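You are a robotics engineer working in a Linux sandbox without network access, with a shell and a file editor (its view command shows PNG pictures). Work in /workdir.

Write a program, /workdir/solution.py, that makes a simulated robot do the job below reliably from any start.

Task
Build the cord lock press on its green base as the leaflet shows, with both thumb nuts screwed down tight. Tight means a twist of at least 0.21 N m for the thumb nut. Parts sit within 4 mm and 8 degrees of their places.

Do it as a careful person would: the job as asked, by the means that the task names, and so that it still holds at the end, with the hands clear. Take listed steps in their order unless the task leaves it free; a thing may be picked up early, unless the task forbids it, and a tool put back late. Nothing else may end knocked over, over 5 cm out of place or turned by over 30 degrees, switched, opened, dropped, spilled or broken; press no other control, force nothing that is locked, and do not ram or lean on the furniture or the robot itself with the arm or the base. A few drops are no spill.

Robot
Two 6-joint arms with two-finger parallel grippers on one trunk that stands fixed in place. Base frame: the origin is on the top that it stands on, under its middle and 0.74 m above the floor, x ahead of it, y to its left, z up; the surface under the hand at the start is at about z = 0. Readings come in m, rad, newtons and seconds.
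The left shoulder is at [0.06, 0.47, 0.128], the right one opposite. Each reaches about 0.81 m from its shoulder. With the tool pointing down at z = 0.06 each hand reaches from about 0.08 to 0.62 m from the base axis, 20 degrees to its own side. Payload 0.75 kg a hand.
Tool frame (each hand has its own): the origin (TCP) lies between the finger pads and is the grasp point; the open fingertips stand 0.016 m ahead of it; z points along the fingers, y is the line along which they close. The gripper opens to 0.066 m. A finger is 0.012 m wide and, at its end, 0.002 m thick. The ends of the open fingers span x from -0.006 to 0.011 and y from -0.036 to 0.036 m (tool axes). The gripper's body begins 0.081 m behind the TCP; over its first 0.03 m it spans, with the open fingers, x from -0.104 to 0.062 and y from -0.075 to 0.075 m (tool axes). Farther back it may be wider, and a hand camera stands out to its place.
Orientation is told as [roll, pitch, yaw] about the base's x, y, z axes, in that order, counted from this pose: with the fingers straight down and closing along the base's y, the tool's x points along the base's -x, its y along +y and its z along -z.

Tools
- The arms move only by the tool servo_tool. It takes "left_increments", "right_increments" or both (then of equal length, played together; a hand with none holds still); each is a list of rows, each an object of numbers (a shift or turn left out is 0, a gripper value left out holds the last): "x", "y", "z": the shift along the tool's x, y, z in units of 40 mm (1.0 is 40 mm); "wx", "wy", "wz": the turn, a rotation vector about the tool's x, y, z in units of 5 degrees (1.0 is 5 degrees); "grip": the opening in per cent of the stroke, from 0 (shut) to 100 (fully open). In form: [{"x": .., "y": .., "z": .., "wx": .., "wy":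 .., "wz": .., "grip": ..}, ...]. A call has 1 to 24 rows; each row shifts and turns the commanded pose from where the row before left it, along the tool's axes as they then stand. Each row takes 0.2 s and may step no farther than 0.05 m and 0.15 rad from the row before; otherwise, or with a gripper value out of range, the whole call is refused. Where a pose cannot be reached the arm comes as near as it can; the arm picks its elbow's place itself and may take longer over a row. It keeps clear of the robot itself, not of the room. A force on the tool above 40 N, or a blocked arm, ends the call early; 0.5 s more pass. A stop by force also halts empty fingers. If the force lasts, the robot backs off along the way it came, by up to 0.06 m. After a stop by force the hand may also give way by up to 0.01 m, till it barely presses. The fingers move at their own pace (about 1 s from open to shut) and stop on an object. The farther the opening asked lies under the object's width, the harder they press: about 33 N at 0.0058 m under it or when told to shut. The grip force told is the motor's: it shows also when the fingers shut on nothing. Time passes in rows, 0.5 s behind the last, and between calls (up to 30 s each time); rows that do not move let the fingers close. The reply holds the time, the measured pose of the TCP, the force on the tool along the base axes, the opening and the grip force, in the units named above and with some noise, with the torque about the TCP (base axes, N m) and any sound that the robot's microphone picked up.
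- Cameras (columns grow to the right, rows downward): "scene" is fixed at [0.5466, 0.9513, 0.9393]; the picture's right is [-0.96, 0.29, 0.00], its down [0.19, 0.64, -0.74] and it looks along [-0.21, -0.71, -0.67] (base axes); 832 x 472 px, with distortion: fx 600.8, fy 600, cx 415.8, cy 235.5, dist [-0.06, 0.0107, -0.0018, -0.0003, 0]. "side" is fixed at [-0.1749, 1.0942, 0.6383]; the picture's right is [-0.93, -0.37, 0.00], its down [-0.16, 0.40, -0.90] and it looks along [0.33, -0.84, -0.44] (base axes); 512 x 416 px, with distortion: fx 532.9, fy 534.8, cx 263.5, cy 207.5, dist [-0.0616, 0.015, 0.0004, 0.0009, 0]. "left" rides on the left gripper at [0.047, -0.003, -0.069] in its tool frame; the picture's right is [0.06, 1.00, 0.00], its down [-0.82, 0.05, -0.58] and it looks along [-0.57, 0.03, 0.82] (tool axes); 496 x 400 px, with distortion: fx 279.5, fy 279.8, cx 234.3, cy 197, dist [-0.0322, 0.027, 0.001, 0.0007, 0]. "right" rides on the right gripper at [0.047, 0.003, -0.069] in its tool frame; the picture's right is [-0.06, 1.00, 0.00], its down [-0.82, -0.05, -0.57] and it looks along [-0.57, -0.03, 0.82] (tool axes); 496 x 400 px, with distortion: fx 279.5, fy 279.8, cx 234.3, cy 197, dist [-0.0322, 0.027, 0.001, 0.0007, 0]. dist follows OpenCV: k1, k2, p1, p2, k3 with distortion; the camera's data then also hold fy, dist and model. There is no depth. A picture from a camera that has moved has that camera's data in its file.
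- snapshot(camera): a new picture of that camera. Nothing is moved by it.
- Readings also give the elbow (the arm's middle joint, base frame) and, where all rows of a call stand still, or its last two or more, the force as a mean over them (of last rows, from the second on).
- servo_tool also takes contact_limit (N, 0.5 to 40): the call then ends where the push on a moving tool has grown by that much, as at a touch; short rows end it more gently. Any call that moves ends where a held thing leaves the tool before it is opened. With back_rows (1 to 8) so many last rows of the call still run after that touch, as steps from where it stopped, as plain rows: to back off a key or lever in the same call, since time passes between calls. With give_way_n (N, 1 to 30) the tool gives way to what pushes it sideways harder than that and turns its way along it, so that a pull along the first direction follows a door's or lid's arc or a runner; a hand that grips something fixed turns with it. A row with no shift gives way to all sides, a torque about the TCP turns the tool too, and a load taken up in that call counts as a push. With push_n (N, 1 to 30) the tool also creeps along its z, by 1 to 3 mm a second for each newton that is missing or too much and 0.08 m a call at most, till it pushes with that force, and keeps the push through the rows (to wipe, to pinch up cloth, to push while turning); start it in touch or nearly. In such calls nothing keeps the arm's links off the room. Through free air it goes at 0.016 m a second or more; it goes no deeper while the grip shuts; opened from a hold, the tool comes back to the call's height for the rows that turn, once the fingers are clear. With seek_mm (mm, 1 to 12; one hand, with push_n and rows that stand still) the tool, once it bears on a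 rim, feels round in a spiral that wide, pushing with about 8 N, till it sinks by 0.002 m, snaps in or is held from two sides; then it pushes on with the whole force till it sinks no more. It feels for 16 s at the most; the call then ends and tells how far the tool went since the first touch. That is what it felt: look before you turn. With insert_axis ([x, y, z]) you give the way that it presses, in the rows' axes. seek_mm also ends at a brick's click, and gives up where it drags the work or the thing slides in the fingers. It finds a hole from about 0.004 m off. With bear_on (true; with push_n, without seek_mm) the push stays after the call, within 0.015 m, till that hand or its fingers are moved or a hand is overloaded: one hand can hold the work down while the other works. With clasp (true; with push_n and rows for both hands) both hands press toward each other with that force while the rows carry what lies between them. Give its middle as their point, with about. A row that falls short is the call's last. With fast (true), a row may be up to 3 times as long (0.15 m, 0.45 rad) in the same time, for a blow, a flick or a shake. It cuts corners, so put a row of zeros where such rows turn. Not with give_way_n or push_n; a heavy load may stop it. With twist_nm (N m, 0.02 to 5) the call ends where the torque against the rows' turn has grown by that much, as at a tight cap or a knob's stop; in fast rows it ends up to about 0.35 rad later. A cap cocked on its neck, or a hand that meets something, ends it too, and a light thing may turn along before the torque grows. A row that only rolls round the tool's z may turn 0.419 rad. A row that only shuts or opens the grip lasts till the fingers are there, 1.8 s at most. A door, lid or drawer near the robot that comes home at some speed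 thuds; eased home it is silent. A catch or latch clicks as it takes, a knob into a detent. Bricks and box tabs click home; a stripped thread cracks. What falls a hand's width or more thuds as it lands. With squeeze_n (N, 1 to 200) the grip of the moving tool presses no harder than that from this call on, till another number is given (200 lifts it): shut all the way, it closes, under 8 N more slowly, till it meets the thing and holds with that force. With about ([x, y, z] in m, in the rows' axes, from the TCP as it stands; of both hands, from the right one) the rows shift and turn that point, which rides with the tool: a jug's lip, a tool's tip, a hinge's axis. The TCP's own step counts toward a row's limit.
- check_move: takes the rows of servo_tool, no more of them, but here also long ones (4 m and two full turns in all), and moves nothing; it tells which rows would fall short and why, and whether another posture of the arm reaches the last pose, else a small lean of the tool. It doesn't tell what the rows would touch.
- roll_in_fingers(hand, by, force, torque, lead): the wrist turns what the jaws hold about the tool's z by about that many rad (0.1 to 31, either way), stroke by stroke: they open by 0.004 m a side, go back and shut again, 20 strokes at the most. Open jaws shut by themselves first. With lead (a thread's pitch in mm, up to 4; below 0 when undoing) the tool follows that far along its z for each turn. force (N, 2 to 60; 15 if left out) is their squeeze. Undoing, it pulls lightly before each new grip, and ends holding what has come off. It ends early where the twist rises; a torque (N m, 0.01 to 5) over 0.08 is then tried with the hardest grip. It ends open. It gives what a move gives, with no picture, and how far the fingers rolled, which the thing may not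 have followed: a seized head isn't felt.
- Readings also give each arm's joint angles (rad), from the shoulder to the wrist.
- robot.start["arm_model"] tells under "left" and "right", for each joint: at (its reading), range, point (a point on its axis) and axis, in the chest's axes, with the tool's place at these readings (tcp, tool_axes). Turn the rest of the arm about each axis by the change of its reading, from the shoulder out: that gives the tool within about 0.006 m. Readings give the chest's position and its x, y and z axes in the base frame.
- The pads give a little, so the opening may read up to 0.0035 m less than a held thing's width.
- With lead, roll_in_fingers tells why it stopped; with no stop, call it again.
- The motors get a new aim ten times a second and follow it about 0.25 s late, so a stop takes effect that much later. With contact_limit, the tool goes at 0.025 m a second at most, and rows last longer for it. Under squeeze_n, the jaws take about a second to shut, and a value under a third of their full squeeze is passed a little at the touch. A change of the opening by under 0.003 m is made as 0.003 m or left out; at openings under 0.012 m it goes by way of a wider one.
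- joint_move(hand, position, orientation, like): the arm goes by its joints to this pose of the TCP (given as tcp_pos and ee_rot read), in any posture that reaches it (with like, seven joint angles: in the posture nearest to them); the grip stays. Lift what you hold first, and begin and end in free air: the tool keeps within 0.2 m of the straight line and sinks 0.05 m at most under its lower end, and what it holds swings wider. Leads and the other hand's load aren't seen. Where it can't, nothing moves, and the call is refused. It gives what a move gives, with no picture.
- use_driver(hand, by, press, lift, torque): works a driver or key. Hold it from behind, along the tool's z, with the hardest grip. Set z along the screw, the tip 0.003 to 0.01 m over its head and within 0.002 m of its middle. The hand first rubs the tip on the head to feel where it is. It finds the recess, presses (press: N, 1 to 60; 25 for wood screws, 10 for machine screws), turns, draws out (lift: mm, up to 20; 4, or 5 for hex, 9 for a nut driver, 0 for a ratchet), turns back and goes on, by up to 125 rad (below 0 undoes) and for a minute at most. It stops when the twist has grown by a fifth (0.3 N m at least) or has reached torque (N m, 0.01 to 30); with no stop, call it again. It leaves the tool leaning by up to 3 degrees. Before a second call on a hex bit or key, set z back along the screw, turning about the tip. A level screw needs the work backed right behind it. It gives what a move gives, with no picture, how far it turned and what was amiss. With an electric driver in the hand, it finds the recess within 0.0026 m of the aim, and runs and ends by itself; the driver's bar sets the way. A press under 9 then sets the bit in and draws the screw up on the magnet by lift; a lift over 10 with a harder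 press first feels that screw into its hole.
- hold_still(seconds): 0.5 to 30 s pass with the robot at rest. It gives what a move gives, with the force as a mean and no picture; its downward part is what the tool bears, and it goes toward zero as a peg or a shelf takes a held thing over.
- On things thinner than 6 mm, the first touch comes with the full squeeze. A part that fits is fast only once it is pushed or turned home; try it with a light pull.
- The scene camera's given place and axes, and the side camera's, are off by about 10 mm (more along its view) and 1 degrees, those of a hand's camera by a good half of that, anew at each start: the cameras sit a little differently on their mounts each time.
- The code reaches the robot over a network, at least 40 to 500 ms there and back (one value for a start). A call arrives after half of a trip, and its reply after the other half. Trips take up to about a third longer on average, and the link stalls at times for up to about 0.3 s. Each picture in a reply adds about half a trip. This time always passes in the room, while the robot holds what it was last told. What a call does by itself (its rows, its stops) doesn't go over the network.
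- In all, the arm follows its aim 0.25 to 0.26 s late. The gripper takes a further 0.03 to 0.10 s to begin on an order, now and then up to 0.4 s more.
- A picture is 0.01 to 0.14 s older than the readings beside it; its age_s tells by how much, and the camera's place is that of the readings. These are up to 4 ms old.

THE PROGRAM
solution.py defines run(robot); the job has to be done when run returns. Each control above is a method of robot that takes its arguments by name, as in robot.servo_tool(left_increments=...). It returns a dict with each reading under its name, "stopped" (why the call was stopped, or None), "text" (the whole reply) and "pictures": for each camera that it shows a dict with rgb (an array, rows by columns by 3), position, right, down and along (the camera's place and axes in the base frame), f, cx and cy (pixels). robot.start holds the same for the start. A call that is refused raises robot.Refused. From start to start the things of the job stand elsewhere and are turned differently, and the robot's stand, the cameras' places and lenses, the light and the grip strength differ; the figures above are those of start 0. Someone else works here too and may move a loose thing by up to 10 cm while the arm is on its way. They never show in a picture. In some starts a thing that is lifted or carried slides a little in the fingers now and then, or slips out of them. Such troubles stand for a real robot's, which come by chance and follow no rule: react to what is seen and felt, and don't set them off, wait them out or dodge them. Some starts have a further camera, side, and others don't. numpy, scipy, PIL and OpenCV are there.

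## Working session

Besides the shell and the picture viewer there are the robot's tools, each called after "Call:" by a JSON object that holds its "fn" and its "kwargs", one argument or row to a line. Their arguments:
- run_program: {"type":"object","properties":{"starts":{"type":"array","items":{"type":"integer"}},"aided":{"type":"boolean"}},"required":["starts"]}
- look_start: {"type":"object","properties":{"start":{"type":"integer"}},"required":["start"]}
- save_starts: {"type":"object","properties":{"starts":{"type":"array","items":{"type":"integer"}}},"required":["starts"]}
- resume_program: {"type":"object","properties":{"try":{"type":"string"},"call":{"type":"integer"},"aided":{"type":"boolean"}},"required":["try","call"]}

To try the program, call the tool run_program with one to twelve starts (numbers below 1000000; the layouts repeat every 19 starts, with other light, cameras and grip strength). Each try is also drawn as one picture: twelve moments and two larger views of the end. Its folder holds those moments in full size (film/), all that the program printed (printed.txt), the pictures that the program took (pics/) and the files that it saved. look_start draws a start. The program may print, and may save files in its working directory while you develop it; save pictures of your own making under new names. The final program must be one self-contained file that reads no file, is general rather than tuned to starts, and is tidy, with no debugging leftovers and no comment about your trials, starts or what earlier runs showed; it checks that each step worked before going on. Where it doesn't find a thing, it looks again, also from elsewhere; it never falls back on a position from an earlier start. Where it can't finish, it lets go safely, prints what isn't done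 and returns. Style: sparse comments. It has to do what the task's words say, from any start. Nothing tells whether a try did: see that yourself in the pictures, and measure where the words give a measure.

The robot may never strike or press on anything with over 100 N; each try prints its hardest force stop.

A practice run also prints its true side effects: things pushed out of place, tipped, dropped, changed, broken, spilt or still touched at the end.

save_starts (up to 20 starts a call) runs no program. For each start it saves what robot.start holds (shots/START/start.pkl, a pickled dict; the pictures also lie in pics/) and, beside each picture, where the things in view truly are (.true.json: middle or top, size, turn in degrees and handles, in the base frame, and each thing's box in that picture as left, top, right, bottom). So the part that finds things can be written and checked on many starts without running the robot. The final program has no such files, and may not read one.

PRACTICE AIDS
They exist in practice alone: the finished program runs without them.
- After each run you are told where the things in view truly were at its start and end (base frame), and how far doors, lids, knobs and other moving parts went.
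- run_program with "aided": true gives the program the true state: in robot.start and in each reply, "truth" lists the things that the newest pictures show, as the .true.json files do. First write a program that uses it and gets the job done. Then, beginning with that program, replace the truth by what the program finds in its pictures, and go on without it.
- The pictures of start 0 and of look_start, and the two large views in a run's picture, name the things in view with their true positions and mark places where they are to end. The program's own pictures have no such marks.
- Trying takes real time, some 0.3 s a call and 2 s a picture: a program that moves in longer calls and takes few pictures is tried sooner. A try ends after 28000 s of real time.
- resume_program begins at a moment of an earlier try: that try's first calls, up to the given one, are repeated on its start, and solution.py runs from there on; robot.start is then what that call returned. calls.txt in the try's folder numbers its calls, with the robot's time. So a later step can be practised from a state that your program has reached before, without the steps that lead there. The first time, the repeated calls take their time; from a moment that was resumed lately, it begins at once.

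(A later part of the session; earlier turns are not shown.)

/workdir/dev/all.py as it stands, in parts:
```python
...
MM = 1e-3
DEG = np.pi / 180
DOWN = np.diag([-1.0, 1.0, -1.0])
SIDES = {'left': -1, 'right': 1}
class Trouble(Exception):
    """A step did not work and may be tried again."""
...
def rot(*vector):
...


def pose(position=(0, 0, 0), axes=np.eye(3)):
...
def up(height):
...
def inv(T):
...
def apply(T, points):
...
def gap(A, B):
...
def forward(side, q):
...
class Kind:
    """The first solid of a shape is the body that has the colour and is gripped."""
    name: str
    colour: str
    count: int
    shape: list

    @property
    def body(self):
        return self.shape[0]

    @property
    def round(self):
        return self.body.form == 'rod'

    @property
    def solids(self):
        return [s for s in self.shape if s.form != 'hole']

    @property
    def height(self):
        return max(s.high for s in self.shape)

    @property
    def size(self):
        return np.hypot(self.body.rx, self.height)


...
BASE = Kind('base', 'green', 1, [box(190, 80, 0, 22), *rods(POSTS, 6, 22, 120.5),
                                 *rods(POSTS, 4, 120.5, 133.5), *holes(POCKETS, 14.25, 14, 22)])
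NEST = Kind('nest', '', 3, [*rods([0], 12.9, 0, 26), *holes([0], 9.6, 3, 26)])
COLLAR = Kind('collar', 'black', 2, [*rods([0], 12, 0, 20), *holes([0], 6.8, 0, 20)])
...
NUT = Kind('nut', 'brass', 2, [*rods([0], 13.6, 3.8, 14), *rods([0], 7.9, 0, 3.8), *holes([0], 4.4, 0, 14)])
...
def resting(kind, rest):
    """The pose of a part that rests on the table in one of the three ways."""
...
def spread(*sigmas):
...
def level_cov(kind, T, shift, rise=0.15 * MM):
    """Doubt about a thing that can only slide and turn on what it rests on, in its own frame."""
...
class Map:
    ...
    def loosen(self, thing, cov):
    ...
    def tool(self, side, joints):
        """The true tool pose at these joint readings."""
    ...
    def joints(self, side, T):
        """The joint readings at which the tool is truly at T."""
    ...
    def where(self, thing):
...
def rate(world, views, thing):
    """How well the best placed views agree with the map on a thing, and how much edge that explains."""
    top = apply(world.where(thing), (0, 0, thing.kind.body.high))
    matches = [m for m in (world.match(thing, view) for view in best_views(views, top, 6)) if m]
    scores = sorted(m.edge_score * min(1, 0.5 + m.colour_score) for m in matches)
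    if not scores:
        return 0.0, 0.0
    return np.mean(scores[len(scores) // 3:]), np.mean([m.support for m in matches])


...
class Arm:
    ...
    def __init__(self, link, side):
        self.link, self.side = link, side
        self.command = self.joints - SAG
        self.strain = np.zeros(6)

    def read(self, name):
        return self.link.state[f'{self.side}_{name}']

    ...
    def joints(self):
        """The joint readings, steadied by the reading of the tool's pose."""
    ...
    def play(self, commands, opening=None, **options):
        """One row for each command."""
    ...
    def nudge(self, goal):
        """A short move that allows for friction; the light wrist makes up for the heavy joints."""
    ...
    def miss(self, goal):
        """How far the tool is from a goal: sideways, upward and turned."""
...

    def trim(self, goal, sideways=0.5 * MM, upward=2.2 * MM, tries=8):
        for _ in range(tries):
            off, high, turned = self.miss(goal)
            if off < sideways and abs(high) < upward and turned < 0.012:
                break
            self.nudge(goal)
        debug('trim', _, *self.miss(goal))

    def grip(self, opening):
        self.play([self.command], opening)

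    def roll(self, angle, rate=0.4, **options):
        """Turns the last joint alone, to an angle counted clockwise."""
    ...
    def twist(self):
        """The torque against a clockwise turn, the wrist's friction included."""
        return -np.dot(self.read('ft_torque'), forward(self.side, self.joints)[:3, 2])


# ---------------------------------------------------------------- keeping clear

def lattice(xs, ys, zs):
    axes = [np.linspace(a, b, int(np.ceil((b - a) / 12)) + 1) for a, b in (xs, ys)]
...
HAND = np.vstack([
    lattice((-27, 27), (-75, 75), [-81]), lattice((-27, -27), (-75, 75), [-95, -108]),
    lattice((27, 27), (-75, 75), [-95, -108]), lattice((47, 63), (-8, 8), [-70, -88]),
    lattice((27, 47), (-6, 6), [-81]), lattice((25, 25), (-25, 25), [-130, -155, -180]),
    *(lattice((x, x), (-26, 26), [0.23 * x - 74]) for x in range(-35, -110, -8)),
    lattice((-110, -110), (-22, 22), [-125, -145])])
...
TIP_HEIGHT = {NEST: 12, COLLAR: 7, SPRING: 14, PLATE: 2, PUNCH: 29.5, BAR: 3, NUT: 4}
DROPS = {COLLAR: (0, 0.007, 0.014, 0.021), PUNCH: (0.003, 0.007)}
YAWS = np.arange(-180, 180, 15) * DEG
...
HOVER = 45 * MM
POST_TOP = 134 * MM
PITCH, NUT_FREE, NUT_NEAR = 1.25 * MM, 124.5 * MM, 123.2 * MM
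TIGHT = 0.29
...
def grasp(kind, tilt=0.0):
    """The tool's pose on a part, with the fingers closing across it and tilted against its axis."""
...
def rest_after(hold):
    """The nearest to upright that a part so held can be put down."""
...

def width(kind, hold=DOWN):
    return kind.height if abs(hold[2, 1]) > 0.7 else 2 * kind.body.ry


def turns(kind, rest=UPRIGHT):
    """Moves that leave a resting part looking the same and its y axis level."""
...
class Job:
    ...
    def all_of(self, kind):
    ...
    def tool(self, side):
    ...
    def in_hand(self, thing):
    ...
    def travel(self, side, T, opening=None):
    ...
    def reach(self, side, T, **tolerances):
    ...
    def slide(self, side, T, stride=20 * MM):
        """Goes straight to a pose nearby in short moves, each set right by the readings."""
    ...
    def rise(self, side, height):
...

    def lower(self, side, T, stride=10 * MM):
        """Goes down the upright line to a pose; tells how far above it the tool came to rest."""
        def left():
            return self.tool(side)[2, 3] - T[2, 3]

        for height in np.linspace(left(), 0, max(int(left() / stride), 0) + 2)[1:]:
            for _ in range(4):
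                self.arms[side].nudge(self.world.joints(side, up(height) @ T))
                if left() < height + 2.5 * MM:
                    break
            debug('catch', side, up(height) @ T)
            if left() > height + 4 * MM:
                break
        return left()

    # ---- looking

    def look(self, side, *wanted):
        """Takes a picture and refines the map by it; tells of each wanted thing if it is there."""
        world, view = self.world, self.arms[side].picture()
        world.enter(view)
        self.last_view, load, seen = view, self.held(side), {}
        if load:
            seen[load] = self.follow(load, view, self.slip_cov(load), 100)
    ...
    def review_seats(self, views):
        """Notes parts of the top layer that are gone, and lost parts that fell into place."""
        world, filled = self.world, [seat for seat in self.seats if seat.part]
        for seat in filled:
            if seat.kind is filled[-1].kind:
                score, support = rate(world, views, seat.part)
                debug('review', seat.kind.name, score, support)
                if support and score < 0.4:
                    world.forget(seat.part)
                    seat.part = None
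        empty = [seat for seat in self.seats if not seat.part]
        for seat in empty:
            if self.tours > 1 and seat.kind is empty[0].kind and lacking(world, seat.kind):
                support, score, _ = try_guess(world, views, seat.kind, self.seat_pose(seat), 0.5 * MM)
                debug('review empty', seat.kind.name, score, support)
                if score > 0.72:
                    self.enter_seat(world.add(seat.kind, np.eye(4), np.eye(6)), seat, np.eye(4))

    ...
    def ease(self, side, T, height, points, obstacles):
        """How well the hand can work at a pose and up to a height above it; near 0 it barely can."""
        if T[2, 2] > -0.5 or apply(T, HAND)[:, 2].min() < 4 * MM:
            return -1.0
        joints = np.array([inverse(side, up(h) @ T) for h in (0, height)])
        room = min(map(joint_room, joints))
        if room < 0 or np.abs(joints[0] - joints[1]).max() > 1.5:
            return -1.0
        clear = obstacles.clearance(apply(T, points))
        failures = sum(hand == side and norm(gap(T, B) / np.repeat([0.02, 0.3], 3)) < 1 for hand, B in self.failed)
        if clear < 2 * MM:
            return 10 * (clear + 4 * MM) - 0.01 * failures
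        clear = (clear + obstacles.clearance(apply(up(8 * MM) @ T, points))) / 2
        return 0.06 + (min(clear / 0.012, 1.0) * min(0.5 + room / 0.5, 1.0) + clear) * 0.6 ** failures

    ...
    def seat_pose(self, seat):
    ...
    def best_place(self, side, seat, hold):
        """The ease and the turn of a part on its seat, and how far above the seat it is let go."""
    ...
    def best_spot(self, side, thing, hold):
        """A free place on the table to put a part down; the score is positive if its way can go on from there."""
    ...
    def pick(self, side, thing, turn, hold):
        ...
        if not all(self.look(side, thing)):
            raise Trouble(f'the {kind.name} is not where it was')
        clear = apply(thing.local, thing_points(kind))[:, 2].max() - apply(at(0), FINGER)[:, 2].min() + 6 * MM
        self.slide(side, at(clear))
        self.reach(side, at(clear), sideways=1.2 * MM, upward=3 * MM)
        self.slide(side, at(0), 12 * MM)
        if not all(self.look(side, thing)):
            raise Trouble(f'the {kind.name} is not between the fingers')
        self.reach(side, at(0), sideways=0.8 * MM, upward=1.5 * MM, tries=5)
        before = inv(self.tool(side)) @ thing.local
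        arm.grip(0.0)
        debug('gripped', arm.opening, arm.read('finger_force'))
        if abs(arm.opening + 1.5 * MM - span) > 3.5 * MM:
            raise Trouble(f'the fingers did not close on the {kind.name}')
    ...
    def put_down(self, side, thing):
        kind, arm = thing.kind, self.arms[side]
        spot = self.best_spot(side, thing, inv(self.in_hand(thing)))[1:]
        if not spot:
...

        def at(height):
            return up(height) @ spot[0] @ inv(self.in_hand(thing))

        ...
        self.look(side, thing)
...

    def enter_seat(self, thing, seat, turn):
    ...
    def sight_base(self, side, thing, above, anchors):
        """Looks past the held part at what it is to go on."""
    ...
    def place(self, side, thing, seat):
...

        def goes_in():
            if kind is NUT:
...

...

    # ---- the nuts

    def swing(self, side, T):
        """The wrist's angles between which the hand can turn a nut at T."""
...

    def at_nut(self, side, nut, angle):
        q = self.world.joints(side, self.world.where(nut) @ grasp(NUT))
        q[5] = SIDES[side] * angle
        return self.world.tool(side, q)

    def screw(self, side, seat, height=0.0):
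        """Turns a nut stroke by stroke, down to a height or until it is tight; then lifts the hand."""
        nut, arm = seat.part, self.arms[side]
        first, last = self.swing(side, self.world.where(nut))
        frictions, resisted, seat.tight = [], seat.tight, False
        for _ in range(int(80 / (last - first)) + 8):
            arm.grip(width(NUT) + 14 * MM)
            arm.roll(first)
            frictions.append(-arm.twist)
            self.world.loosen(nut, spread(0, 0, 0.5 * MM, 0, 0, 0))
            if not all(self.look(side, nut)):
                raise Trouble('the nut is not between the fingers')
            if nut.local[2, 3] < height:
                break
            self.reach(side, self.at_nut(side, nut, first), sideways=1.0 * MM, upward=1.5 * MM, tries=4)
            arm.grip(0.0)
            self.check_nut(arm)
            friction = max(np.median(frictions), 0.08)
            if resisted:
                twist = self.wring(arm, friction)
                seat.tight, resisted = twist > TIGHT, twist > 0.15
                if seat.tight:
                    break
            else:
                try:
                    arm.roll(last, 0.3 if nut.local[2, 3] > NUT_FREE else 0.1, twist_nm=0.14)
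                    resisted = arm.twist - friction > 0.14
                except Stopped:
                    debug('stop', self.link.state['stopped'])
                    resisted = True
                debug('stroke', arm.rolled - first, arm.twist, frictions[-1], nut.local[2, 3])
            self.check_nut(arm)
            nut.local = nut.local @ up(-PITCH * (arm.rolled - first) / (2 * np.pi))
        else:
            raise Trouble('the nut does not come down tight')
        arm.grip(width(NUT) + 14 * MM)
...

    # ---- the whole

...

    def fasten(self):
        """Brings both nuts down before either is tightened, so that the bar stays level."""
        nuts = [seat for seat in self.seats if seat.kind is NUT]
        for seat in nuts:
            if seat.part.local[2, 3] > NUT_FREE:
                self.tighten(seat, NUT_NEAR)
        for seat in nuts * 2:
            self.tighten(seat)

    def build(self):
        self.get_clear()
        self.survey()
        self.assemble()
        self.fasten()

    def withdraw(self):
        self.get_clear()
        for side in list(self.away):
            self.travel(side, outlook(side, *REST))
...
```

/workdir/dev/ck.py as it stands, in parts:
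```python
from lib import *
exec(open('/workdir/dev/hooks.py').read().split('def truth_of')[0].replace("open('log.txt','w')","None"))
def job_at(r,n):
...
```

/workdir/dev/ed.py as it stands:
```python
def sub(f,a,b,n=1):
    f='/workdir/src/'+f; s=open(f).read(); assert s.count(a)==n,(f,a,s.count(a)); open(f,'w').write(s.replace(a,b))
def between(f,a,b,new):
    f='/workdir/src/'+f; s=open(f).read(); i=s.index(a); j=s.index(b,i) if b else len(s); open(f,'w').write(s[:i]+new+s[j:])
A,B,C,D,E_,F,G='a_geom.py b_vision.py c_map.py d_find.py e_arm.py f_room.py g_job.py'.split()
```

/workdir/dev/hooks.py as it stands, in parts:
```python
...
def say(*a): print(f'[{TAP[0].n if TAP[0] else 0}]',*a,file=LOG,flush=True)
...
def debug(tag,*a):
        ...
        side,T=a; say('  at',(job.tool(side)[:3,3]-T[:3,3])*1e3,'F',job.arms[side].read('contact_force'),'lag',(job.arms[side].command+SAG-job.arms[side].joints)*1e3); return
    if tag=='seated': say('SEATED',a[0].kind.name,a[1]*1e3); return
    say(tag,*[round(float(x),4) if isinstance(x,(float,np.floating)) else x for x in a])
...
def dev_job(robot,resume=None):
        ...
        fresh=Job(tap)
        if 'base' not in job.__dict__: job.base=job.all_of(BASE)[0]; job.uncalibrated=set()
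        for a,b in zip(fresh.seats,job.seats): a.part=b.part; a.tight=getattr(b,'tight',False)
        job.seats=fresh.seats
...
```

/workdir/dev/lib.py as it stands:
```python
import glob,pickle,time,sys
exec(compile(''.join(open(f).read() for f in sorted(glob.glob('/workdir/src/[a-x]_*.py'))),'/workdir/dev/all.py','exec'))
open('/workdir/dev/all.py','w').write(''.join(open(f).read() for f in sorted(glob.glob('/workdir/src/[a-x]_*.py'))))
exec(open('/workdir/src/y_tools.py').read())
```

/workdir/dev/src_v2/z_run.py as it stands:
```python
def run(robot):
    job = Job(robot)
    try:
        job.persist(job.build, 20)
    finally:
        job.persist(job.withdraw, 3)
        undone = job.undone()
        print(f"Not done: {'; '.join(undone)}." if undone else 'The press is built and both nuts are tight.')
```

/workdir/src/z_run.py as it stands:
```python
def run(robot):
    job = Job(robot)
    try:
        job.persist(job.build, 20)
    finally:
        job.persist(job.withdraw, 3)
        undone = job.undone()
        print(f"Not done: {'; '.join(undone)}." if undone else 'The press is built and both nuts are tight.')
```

```bash
cd /workdir/dev && export OMP_NUM_THREADS=1 && cat > _p.py <<'EOF'
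from ed import *
between(E_,"    def trim(self","    def grip(self",'''    def trim(self, goal, sideways=0.5 * MM, upward=2.2 * MM):
        """Nudges until the tool is near enough, asking less the longer it takes."""
        for leeway in np.linspace(1, 3, 17):
            if max(np.abs(self.miss(goal)) / (sideways, upward, 0.012)) < leeway:
                break
            self.nudge(goal)
        debug('trim', round(8 * leeway - 8), *self.miss(goal))

    @property
    def lag(self):
        return self.command - self.joints

    def relax(self, lag):
        """Takes the strain of nudging out of the heavy joints, which would else creep on."""
        self.play([np.r_[(self.joints + lag)[:3], self.command[3:]]])

''')
sub(E_,'''    @property
    def twist(self):''','''    @property
    def push(self):
        return self.read('contact_force')[2]

    @property
    def twist(self):''')
sub(E_,"""        self.strain = np.zeros(6)

""","""        self.strain = np.zeros(6)
        self.wrist_drags = []

""")
sub(E_,'''        return -np.dot(self.read('ft_torque'), forward(self.side, self.joints)[:3, 2])
''','''        return -np.dot(self.read('ft_torque'), forward(self.side, self.joints)[:3, 2])

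    @property
    def net_twist(self):
        return self.twist - max(np.median(self.wrist_drags), 0.08)
''')
sub(G,"DROPS = {COLLAR","DROPS = {NEST: (0, 0.003), COLLAR")
between(G,"    def lower(self","    # ---- looking",'''    def lower(self, side, T, stride=10 * MM, force=10):
        """Goes down the upright line to a pose, or until the hand bears on something with a force."""
        arm = self.arms[side]

        def left():
            return self.tool(side)[2, 3] - T[2, 3]

        for height in np.linspace(left(), 0, max(int(left() / stride), 0) + 2)[1:]:
            for _ in range(4):
                arm.nudge(self.world.joints(side, up(height) @ T))
                if left() < height + 2.5 * MM or arm.push > force:
                    break
            debug('catch', side, up(height) @ T)
            if left() > height + 4 * MM or arm.push > force:
                return

''')
sub(G,"self.reach(side, at(0), sideways=0.8 * MM, upward=1.5 * MM, tries=5)","self.reach(side, at(0), sideways=0.8 * MM, upward=1.5 * MM)")
sub(G,'''def width(kind, hold=DOWN):''','''def off_the_table(T):
    return T[2, 2] < -0.5 and apply(T, HAND)[:, 2].min() > 4 * MM


def for_release(kind, hold):
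    """A hold, tilted about the part as little as lets the hand put it down."""
    middle, rest = pose(apply(inv(hold), (0, 0, kind.height / 2))), rest_after(hold)
    for angle in sorted(np.arange(-30, 31, 3) * DEG, key=abs):
        tilted = hold @ middle @ pose(axes=rot(0, angle, 0)) @ inv(middle)
        if any(off_the_table(up(-3 * MM) @ resting(kind, rest) @ turn @ tilted) for turn in turns(kind, rest)):
            return tilted
    return hold


def width(kind, hold=DOWN):''')
sub(G,"if T[2, 2] > -0.5 or apply(T, HAND)[:, 2].min() < 4 * MM:","if not off_the_table(T):")
sub(G,"spot = self.best_spot(side, thing, inv(self.in_hand(thing)))[1:]","spot = self.best_spot(side, thing, for_release(kind, inv(self.in_hand(thing))))[1:]")
sub(G,"return up(height) @ spot[0] @ inv(self.in_hand(thing))","return up(height) @ spot[0] @ for_release(kind, inv(self.in_hand(thing)))")
sub(G,"if support and score < 0.4:","if support and score < 0.52:")
between(G,"        def goes_in():","    # ---- the nuts",'''        def goes_in(force):
            end = seat.z + (-2 * MM if kind is NUT else drop)
            for z, stride in ((max(seat.entry - 22 * MM, end), 6 * MM), (end, 18 * MM)):
                self.lower(side, at(z), stride, force)
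                if z == end:
                    self.look(side, thing)
                    return foot() < min(end + 4.5 * MM, seat.entry - 2.5 * MM)
                if foot() > z + 4 * MM:
                    return False

        self.sight_base(side, thing, at(POST_TOP + 15 * MM), anchors)
        self.travel(side, at(seat.entry + 20 * MM))
        self.attempt = side, at(seat.z + drop)
        for force in (10, 10, 14, 18):
            self.slide(side, at(seat.entry + 6 * MM))
            self.reach(side, at(seat.entry + 6 * MM), sideways=1 * MM, upward=3 * MM)
            if not self.look(side, thing, *(anchors if kind.round else ()))[0]:
                raise Trouble(f'the {kind.name} is no longer in the fingers')
            self.reach(side, at(seat.entry + 5 * MM))
            if goes_in(force):
                break
            debug('retry', foot())
            self.rise(side, seat.entry + 6 * MM - foot())
        else:
            raise Trouble(f'the {kind.name} does not go in')
        self.attempt = None
        if kind is NUT:
            arm.roll(max(arm.rolled, min(arm.rolled + 2, self.swing(side, self.seat_pose(seat))[1])))
            self.enter_seat(thing, seat, turn)
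            self.run_down(side, thing, NUT_NEAR)
            return self.leave_nut(side)
        arm.grip(width(kind) + 10 * MM)
        self.enter_seat(thing, seat, turn)
        self.world.loosen(thing, spread(0, 0, 1.5 * MM, 0.01, 0.01, 0))
        self.rise(side, max(HOVER, seat.entry - seat.z))
        self.look(side, thing, self.base)
        match = self.world.match(thing, self.last_view)
        debug('seated', thing, gap(pose((seat.x, 0, seat.z)) @ turn, thing.local), match and match.score)
        self.enter_seat(thing, seat, turn)
        if match and match.score < 0.62:
            raise Trouble(f'the {kind.name} does not sit in its place')

''')
sub(G,'''        def goes_in(force):''','''        def foot():
            return self.tool(side)[2, 3] - at(0)[2, 3]

        def goes_in(force):''')
sub(B,'''    @property
    def support(self):''','''    @property
    def score(self):
        return self.edge_score * min(1, 0.5 + self.colour_score)

    @property
    def support(self):''')
sub(D,"scores = sorted(m.edge_score * min(1, 0.5 + m.colour_score) for m in matches)","scores = sorted(m.score for m in matches)")
between(G,"    def at_nut(self","    # ---- the whole",'''    def at_nut(self, side, nut, angle):
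        q = self.world.joints(side, self.world.where(nut) @ grasp(NUT))
        q[5] = SIDES[side] * angle
        return self.world.tool(side, q)

    def go_to_nut(self, seat):
        """Brings the better placed hand round a nut on its post."""
        nut = seat.part
        side = max(SIDES, key=lambda side: self.best_place(side, seat, grasp(NUT))[0])
        first = self.swing(side, self.world.where(nut))[0]

        def at(rise):
            return up(rise) @ self.at_nut(side, nut, first)

        self.travel(side, at(HOVER), width(NUT) + 14 * MM)
        if not self.look(side, self.base, nut)[1]:
            raise Trouble('the nut is not where it was')
        self.slide(side, at(16 * MM))
        self.reach(side, at(16 * MM), sideways=1.5 * MM, upward=3 * MM)
        self.slide(side, at(0), 10 * MM)
        return side

    def leave_nut(self, side):
        self.arms[side].grip(width(NUT) + 14 * MM)
        self.rise(side, HOVER)

    def open_at(self, side, nut, angle):
        """Lets go of a nut, turns the wrist to an angle and looks where the nut is now."""
        arm = self.arms[side]
        arm.grip(width(NUT) + 14 * MM)
        backward = angle < arm.rolled
        arm.roll(angle)
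        if backward or not arm.wrist_drags:
            arm.wrist_drags.append(abs(arm.twist))
        self.world.loosen(self.base, level_cov(BASE, self.base.local, 1.5 * MM, 0))
        self.world.loosen(nut, spread(0, 0, 0.4 * MM, 0, 0, 0))
        if not self.look(side, self.base, nut)[1]:
            raise Trouble('the nut is not between the fingers')

    def close_on(self, side, nut, angle, off_axis=0.5 * MM):
        arm, lag = self.arms[side], self.arms[side].lag
        self.reach(side, self.at_nut(side, nut, angle) @ pose((-off_axis, 0, 0)), sideways=0.9 * MM, upward=1.8 * MM)
        arm.relax(lag)
        arm.grip(0.0)
        if abs(arm.opening - width(NUT)) > 3 * MM:
            raise Trouble('the fingers did not close on the nut')

    def run_down(self, side, nut, height=0.0):
        """Turns a nut stroke by stroke, down to a height or until it resists."""
        arm = self.arms[side]
        first, last = self.swing(side, self.world.where(nut))
        for _ in range(int(80 / (last - first)) + 4):
            self.open_at(side, nut, first)
            if nut.local[2, 3] < height:
                return
            self.close_on(side, nut, first)
            try:
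                arm.roll(last, 0.3 if nut.local[2, 3] > NUT_FREE else 0.1, twist_nm=0.14)
                resists = arm.net_twist > 0.14
            except Stopped:
                debug('stop', self.link.state['stopped'])
                resists = True
            debug('stroke', arm.rolled - first, arm.twist, arm.wrist_drags[-1], nut.local[2, 3])
            nut.local = nut.local @ up(-PITCH * (arm.rolled - first) / (2 * np.pi))
            if resists and nut.local[2, 3] < NUT_FREE:
                return
        raise Trouble('the nut does not come down')

    def back_off(self, side, nut):
        first, last = self.swing(side, self.world.where(nut))
        start = min(first + 1.3, last)
        self.open_at(side, nut, start)
        self.close_on(side, nut, start, 1.5 * MM)
        self.arms[side].roll(first, 0.1)
        debug('backed')

    def wring(self, side, nut):
        """Twists a nut in small steps, past a corner if the fingers slide; gives the most it withstood."""
        arm, most = self.arms[side], 0.0
        first = self.swing(side, self.world.where(nut))[0]
        self.open_at(side, nut, first)
        self.close_on(side, nut, first, 2 * MM)
        start = self.tool(side)
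        for _ in range(16):
            arm.roll(arm.rolled + 0.05)
            debug('twist', arm.twist, arm.opening, gap(self.tool(side), start)[0])
            most = max(most, arm.net_twist)
            if most > TIGHT + 0.04 or abs(gap(self.tool(side), start)[0]) > 6 * MM:
                break
        arm.roll(arm.rolled - 0.04)
        return most

    def tighten(self, seat):
        side, twist = self.go_to_nut(seat), 1.0 if seat.tight else 0.0
        for _ in range(10):
            if twist < 0.14:
                self.run_down(side, seat.part)
            twist = self.wring(side, seat.part)
            seat.tight = twist > TIGHT
            if seat.tight:
                return self.leave_nut(side)
        raise Trouble('the nut does not come tight')

''')
between(G,"    def fasten(self):","    def build(self):",'''    def fasten(self):
        """Brings both nuts down on the bar before either is tightened, so that it stays level."""
        one, other = (seat for seat in self.seats if seat.kind is NUT)
        for seat in (other, one):
            if seat.part.local[2, 3] > NUT_FREE:
                side = self.go_to_nut(seat)
                self.run_down(side, seat.part, NUT_NEAR)
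                self.leave_nut(side)
        if not other.tight:
            side = self.go_to_nut(one)
            self.run_down(side, one.part)
            self.back_off(side, one.part)
            self.leave_nut(side)
            one.tight = False
        for seat in (other, one, other):
            self.tighten(seat)

''')
s=open('hooks.py').read()
s=s.replace("say('SEATED',a[0].kind.name,a[1]*1e3)","say('SEATED',a[0].kind.name,a[1]*1e3,a[2] and round(a[2],2))")
s=s.replace("        if 'base' not in job.__dict__: job.base=job.all_of(BASE)[0]; job.uncalibrated=set()\n","")
open('hooks.py','w').write(s)
EOF
python _p.py && cat nuts.py && cat e8.py && grep -n "Map(" *.py | grep -v all.py
```

```text
import sys,re
for r in sys.argv[1:]:
    print('==',r); out=''; tw=[]
    for l in open(f'/workdir/runs/{r}/log.txt'):
        w=l.split()
        if len(w)<2: continue
        if w[1]=='twist': tw.append(f'{float(w[2])*100:.0f}'); op=w[3]; continue
        if tw: out+=f' tw[{" ".join(tw)}|{float(op)*1e3:.1f}]'; tw=[]
        if w[1]=='stroke': out+=f' s{float(w[2]):.1f}/{float(w[3])*100:.0f}/f{float(w[4])*100:.0f}'
        if w[1]=='stop': out+=' LEFT' if 'left the tool' in l else ' stop'
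        if w[1]=='route' and out.strip(): print(out[-330:]); out=''
        if w[1]=='TROUBLE' and 'nut' in l: out+=' TROUBLE'
        if w[1]=='look' and w[2].startswith('nut') and 'hand' not in l:
            m=re.search(r'\] T\[(.*?)\] (\S+)',l); z=re.search(r'([\d.]+) *\] T',l)
            if m and float(m[1].split(',')[2])>.1: out+=f' {w[0] if not out else ""}z{float(z[1]):.1f}@{float(m[2]):.0f}'
from lib import *
class R: pass
def make(k):
    R.start=pickle.load(open(f'/workdir/shots/{k}/start.pkl','rb')); job=Job(R)
    L=open('/workdir/dev/lay.txt').read().split('== ')[k+1].splitlines()[1:]
    for l in L:
        n=l.split('[')[0].strip(); c=eval('['+l.split('[')[1].split(']')[0]+']'); yaw=float(l.split(']')[2].split()[0])
        if n=='press base': job.base.local=flat(c[0],c[1],yaw*DEG)
        elif n in NAMES: job.world.add(NAMES[n],flat(c[0],c[1],yaw*DEG),np.eye(6))
    bar=job.all_of(BAR)[0].local; job.world.add(DRAWING,flat(max(bar[0,3]+.05,.47)+.024,bar[1,3]-.07,-np.pi/2)@DRAWING_POSE,np.eye(6))
    return job
def tumble(job,k):
    rng=np.random.default_rng(k)
    job.world.forget(job.all_of(DRAWING)[0])
    if k>=19:
        for t in job.world.things:
            if t.kind.round and rng.random()<.5: t.local=flat(*t.local[:2,3],rng.uniform(0,7))@resting(t.kind,1 if t.kind in REVERSIBLE or rng.random()<.6 else 2)
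if __name__=='__main__':
  for k in map(int,sys.argv[1:]):
    job=make(k%19); tumble(job,k); t0=time.time(); out=[]; st={}
    def pick(side,thing,turn,hold): st.update(hold=hold,sc=job.ease(side,thing.local@turn@hold,HOVER,hand_points(width(thing.kind,hold)+.014),job.obstacles(thing)))
    def place(side,thing,seat):
        sc,turn,drop=job.best_place(side,seat,st['hold'])[:3]; tilt=tilt_of(st['hold'])/DEG
        q=inverse(side,job.seat_pose(seat)@turn@st['hold'])
        out.append(f'{side[0]}{tilt:.0f}'+(f'd{drop*1e3:.0f}' if drop else '')+(f'({st["sc"]:.1f},{sc:.1f})' if min(sc,st['sc'])<.45 else '')+(f'e{q[2]:.2f}' if q[2]<.65 else ''))
        job.enter_seat(thing,seat,turn)
    def put_down(side,thing):
        sc,*spot=job.best_spot(side,thing,st['hold']); out.append(f"[{side[0]}{tilt_of(st['hold'])/DEG:.0f}{'E'*(width(thing.kind,st['hold'])!=width(thing.kind))}:{st['sc']:.1f}>{'ULI'[rest_of(spot[0])]}]" if spot else 'NOSPOT'); thing.local=spot[0]
    job.pick,job.place,job.put_down=pick,place,put_down
    for _ in range(50):
        e=[s for s in job.seats if not s.part]
        if not e: break
        try: job.advance(e[0].kind)
        except Exception as x: out.append(repr(x)); break
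    print(k,*out,'%.0fs'%(time.time()-t0),flush=True)
e1.py:9:    m=Map(); t0=time.time()
e21.py:23:            w=Map(); w.mount=dict(mount); base=w.add(BASE,OUT_OF_SIGHT,np.zeros((6,6))); w.ready(V); f(w,V,base)
e4.py:5:    V,objs=load_views(f'/workdir/runs/006_start{k}/rec.pkl'); m=Map()
e5.py:4:    V,objs=load_views(f'/workdir/runs/006_start{k}/rec.pkl'); m=Map(); t0=time.time(); DBG.clear()
e6.py:4:    V,objs=load_views(f'/workdir/runs/006_start{k}/rec.pkl'); m=Map()
```

```bash
cd /workdir; wc -l src/*.py; cat dev/final.sh; cat dev/dev.sh; cat dev/e8.py
```

```text
  134 src/a_geom.py
  476 src/b_vision.py
  205 src/c_map.py
  221 src/d_find.py
  161 src/e_arm.py
  115 src/f_room.py
  747 src/g_job.py
   34 src/y_tools.py
    8 src/z_run.py
 2101 total
#!/bin/sh
cd /workdir; cat src/[a-x]_*.py src/z_run.py | grep -v '^ *debug(' > solution.py; python -m py_compile solution.py; python -m pyflakes solution.py 2>/dev/null; grep -n debug solution.py; wc -l solution.py
#!/bin/sh
cd /workdir; dev/build.sh src/y_tools.py dev/rec.py dev/hooks.py dev/x3.py
from lib import *
class R: pass
def make(k):
    R.start=pickle.load(open(f'/workdir/shots/{k}/start.pkl','rb')); job=Job(R)
    L=open('/workdir/dev/lay.txt').read().split('== ')[k+1].splitlines()[1:]
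    for l in L:
        n=l.split('[')[0].strip(); c=eval('['+l.split('[')[1].split(']')[0]+']'); yaw=float(l.split(']')[2].split()[0])
        if n=='press base': job.base.local=flat(c[0],c[1],yaw*DEG)
        elif n in NAMES: job.world.add(NAMES[n],flat(c[0],c[1],yaw*DEG),np.eye(6))
    bar=job.all_of(BAR)[0].local; job.world.add(DRAWING,flat(max(bar[0,3]+.05,.47)+.024,bar[1,3]-.07,-np.pi/2)@DRAWING_POSE,np.eye(6))
    return job
def tumble(job,k):
    rng=np.random.default_rng(k)
    job.world.forget(job.all_of(DRAWING)[0])
    if k>=19:
        for t in job.world.things:
            if t.kind.round and rng.random()<.5: t.local=flat(*t.local[:2,3],rng.uniform(0,7))@resting(t.kind,1 if t.kind in REVERSIBLE or rng.random()<.6 else 2)
if __name__=='__main__':
  for k in map(int,sys.argv[1:]):
    job=make(k%19); tumble(job,k); t0=time.time(); out=[]; st={}
    def pick(side,thing,turn,hold): st.update(hold=hold,sc=job.ease(side,thing.local@turn@hold,HOVER,hand_points(width(thing.kind,hold)+.014),job.obstacles(thing)))
    def place(side,thing,seat):
        sc,turn,drop=job.best_place(side,seat,st['hold'])[:3]; tilt=tilt_of(st['hold'])/DEG
        q=inverse(side,job.seat_pose(seat)@turn@st['hold'])
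        out.append(f'{side[0]}{tilt:.0f}'+(f'd{drop*1e3:.0f}' if drop else '')+(f'({st["sc"]:.1f},{sc:.1f})' if min(sc,st['sc'])<.45 else '')+(f'e{q[2]:.2f}' if q[2]<.65 else ''))
        job.enter_seat(thing,seat,turn)
    def put_down(side,thing):
        sc,*spot=job.best_spot(side,thing,st['hold']); out.append(f"[{side[0]}{tilt_of(st['hold'])/DEG:.0f}{'E'*(width(thing.kind,st['hold'])!=width(thing.kind))}:{st['sc']:.1f}>{'ULI'[rest_of(spot[0])]}]" if spot else 'NOSPOT'); thing.local=spot[0]
    job.pick,job.place,job.put_down=pick,place,put_down
    for _ in range(50):
        e=[s for s in job.seats if not s.part]
        if not e: break
        try: job.advance(e[0].kind)
        except Exception as x: out.append(repr(x)); break
    print(k,*out,'%.0fs'%(time.time()-t0),flush=True)
```

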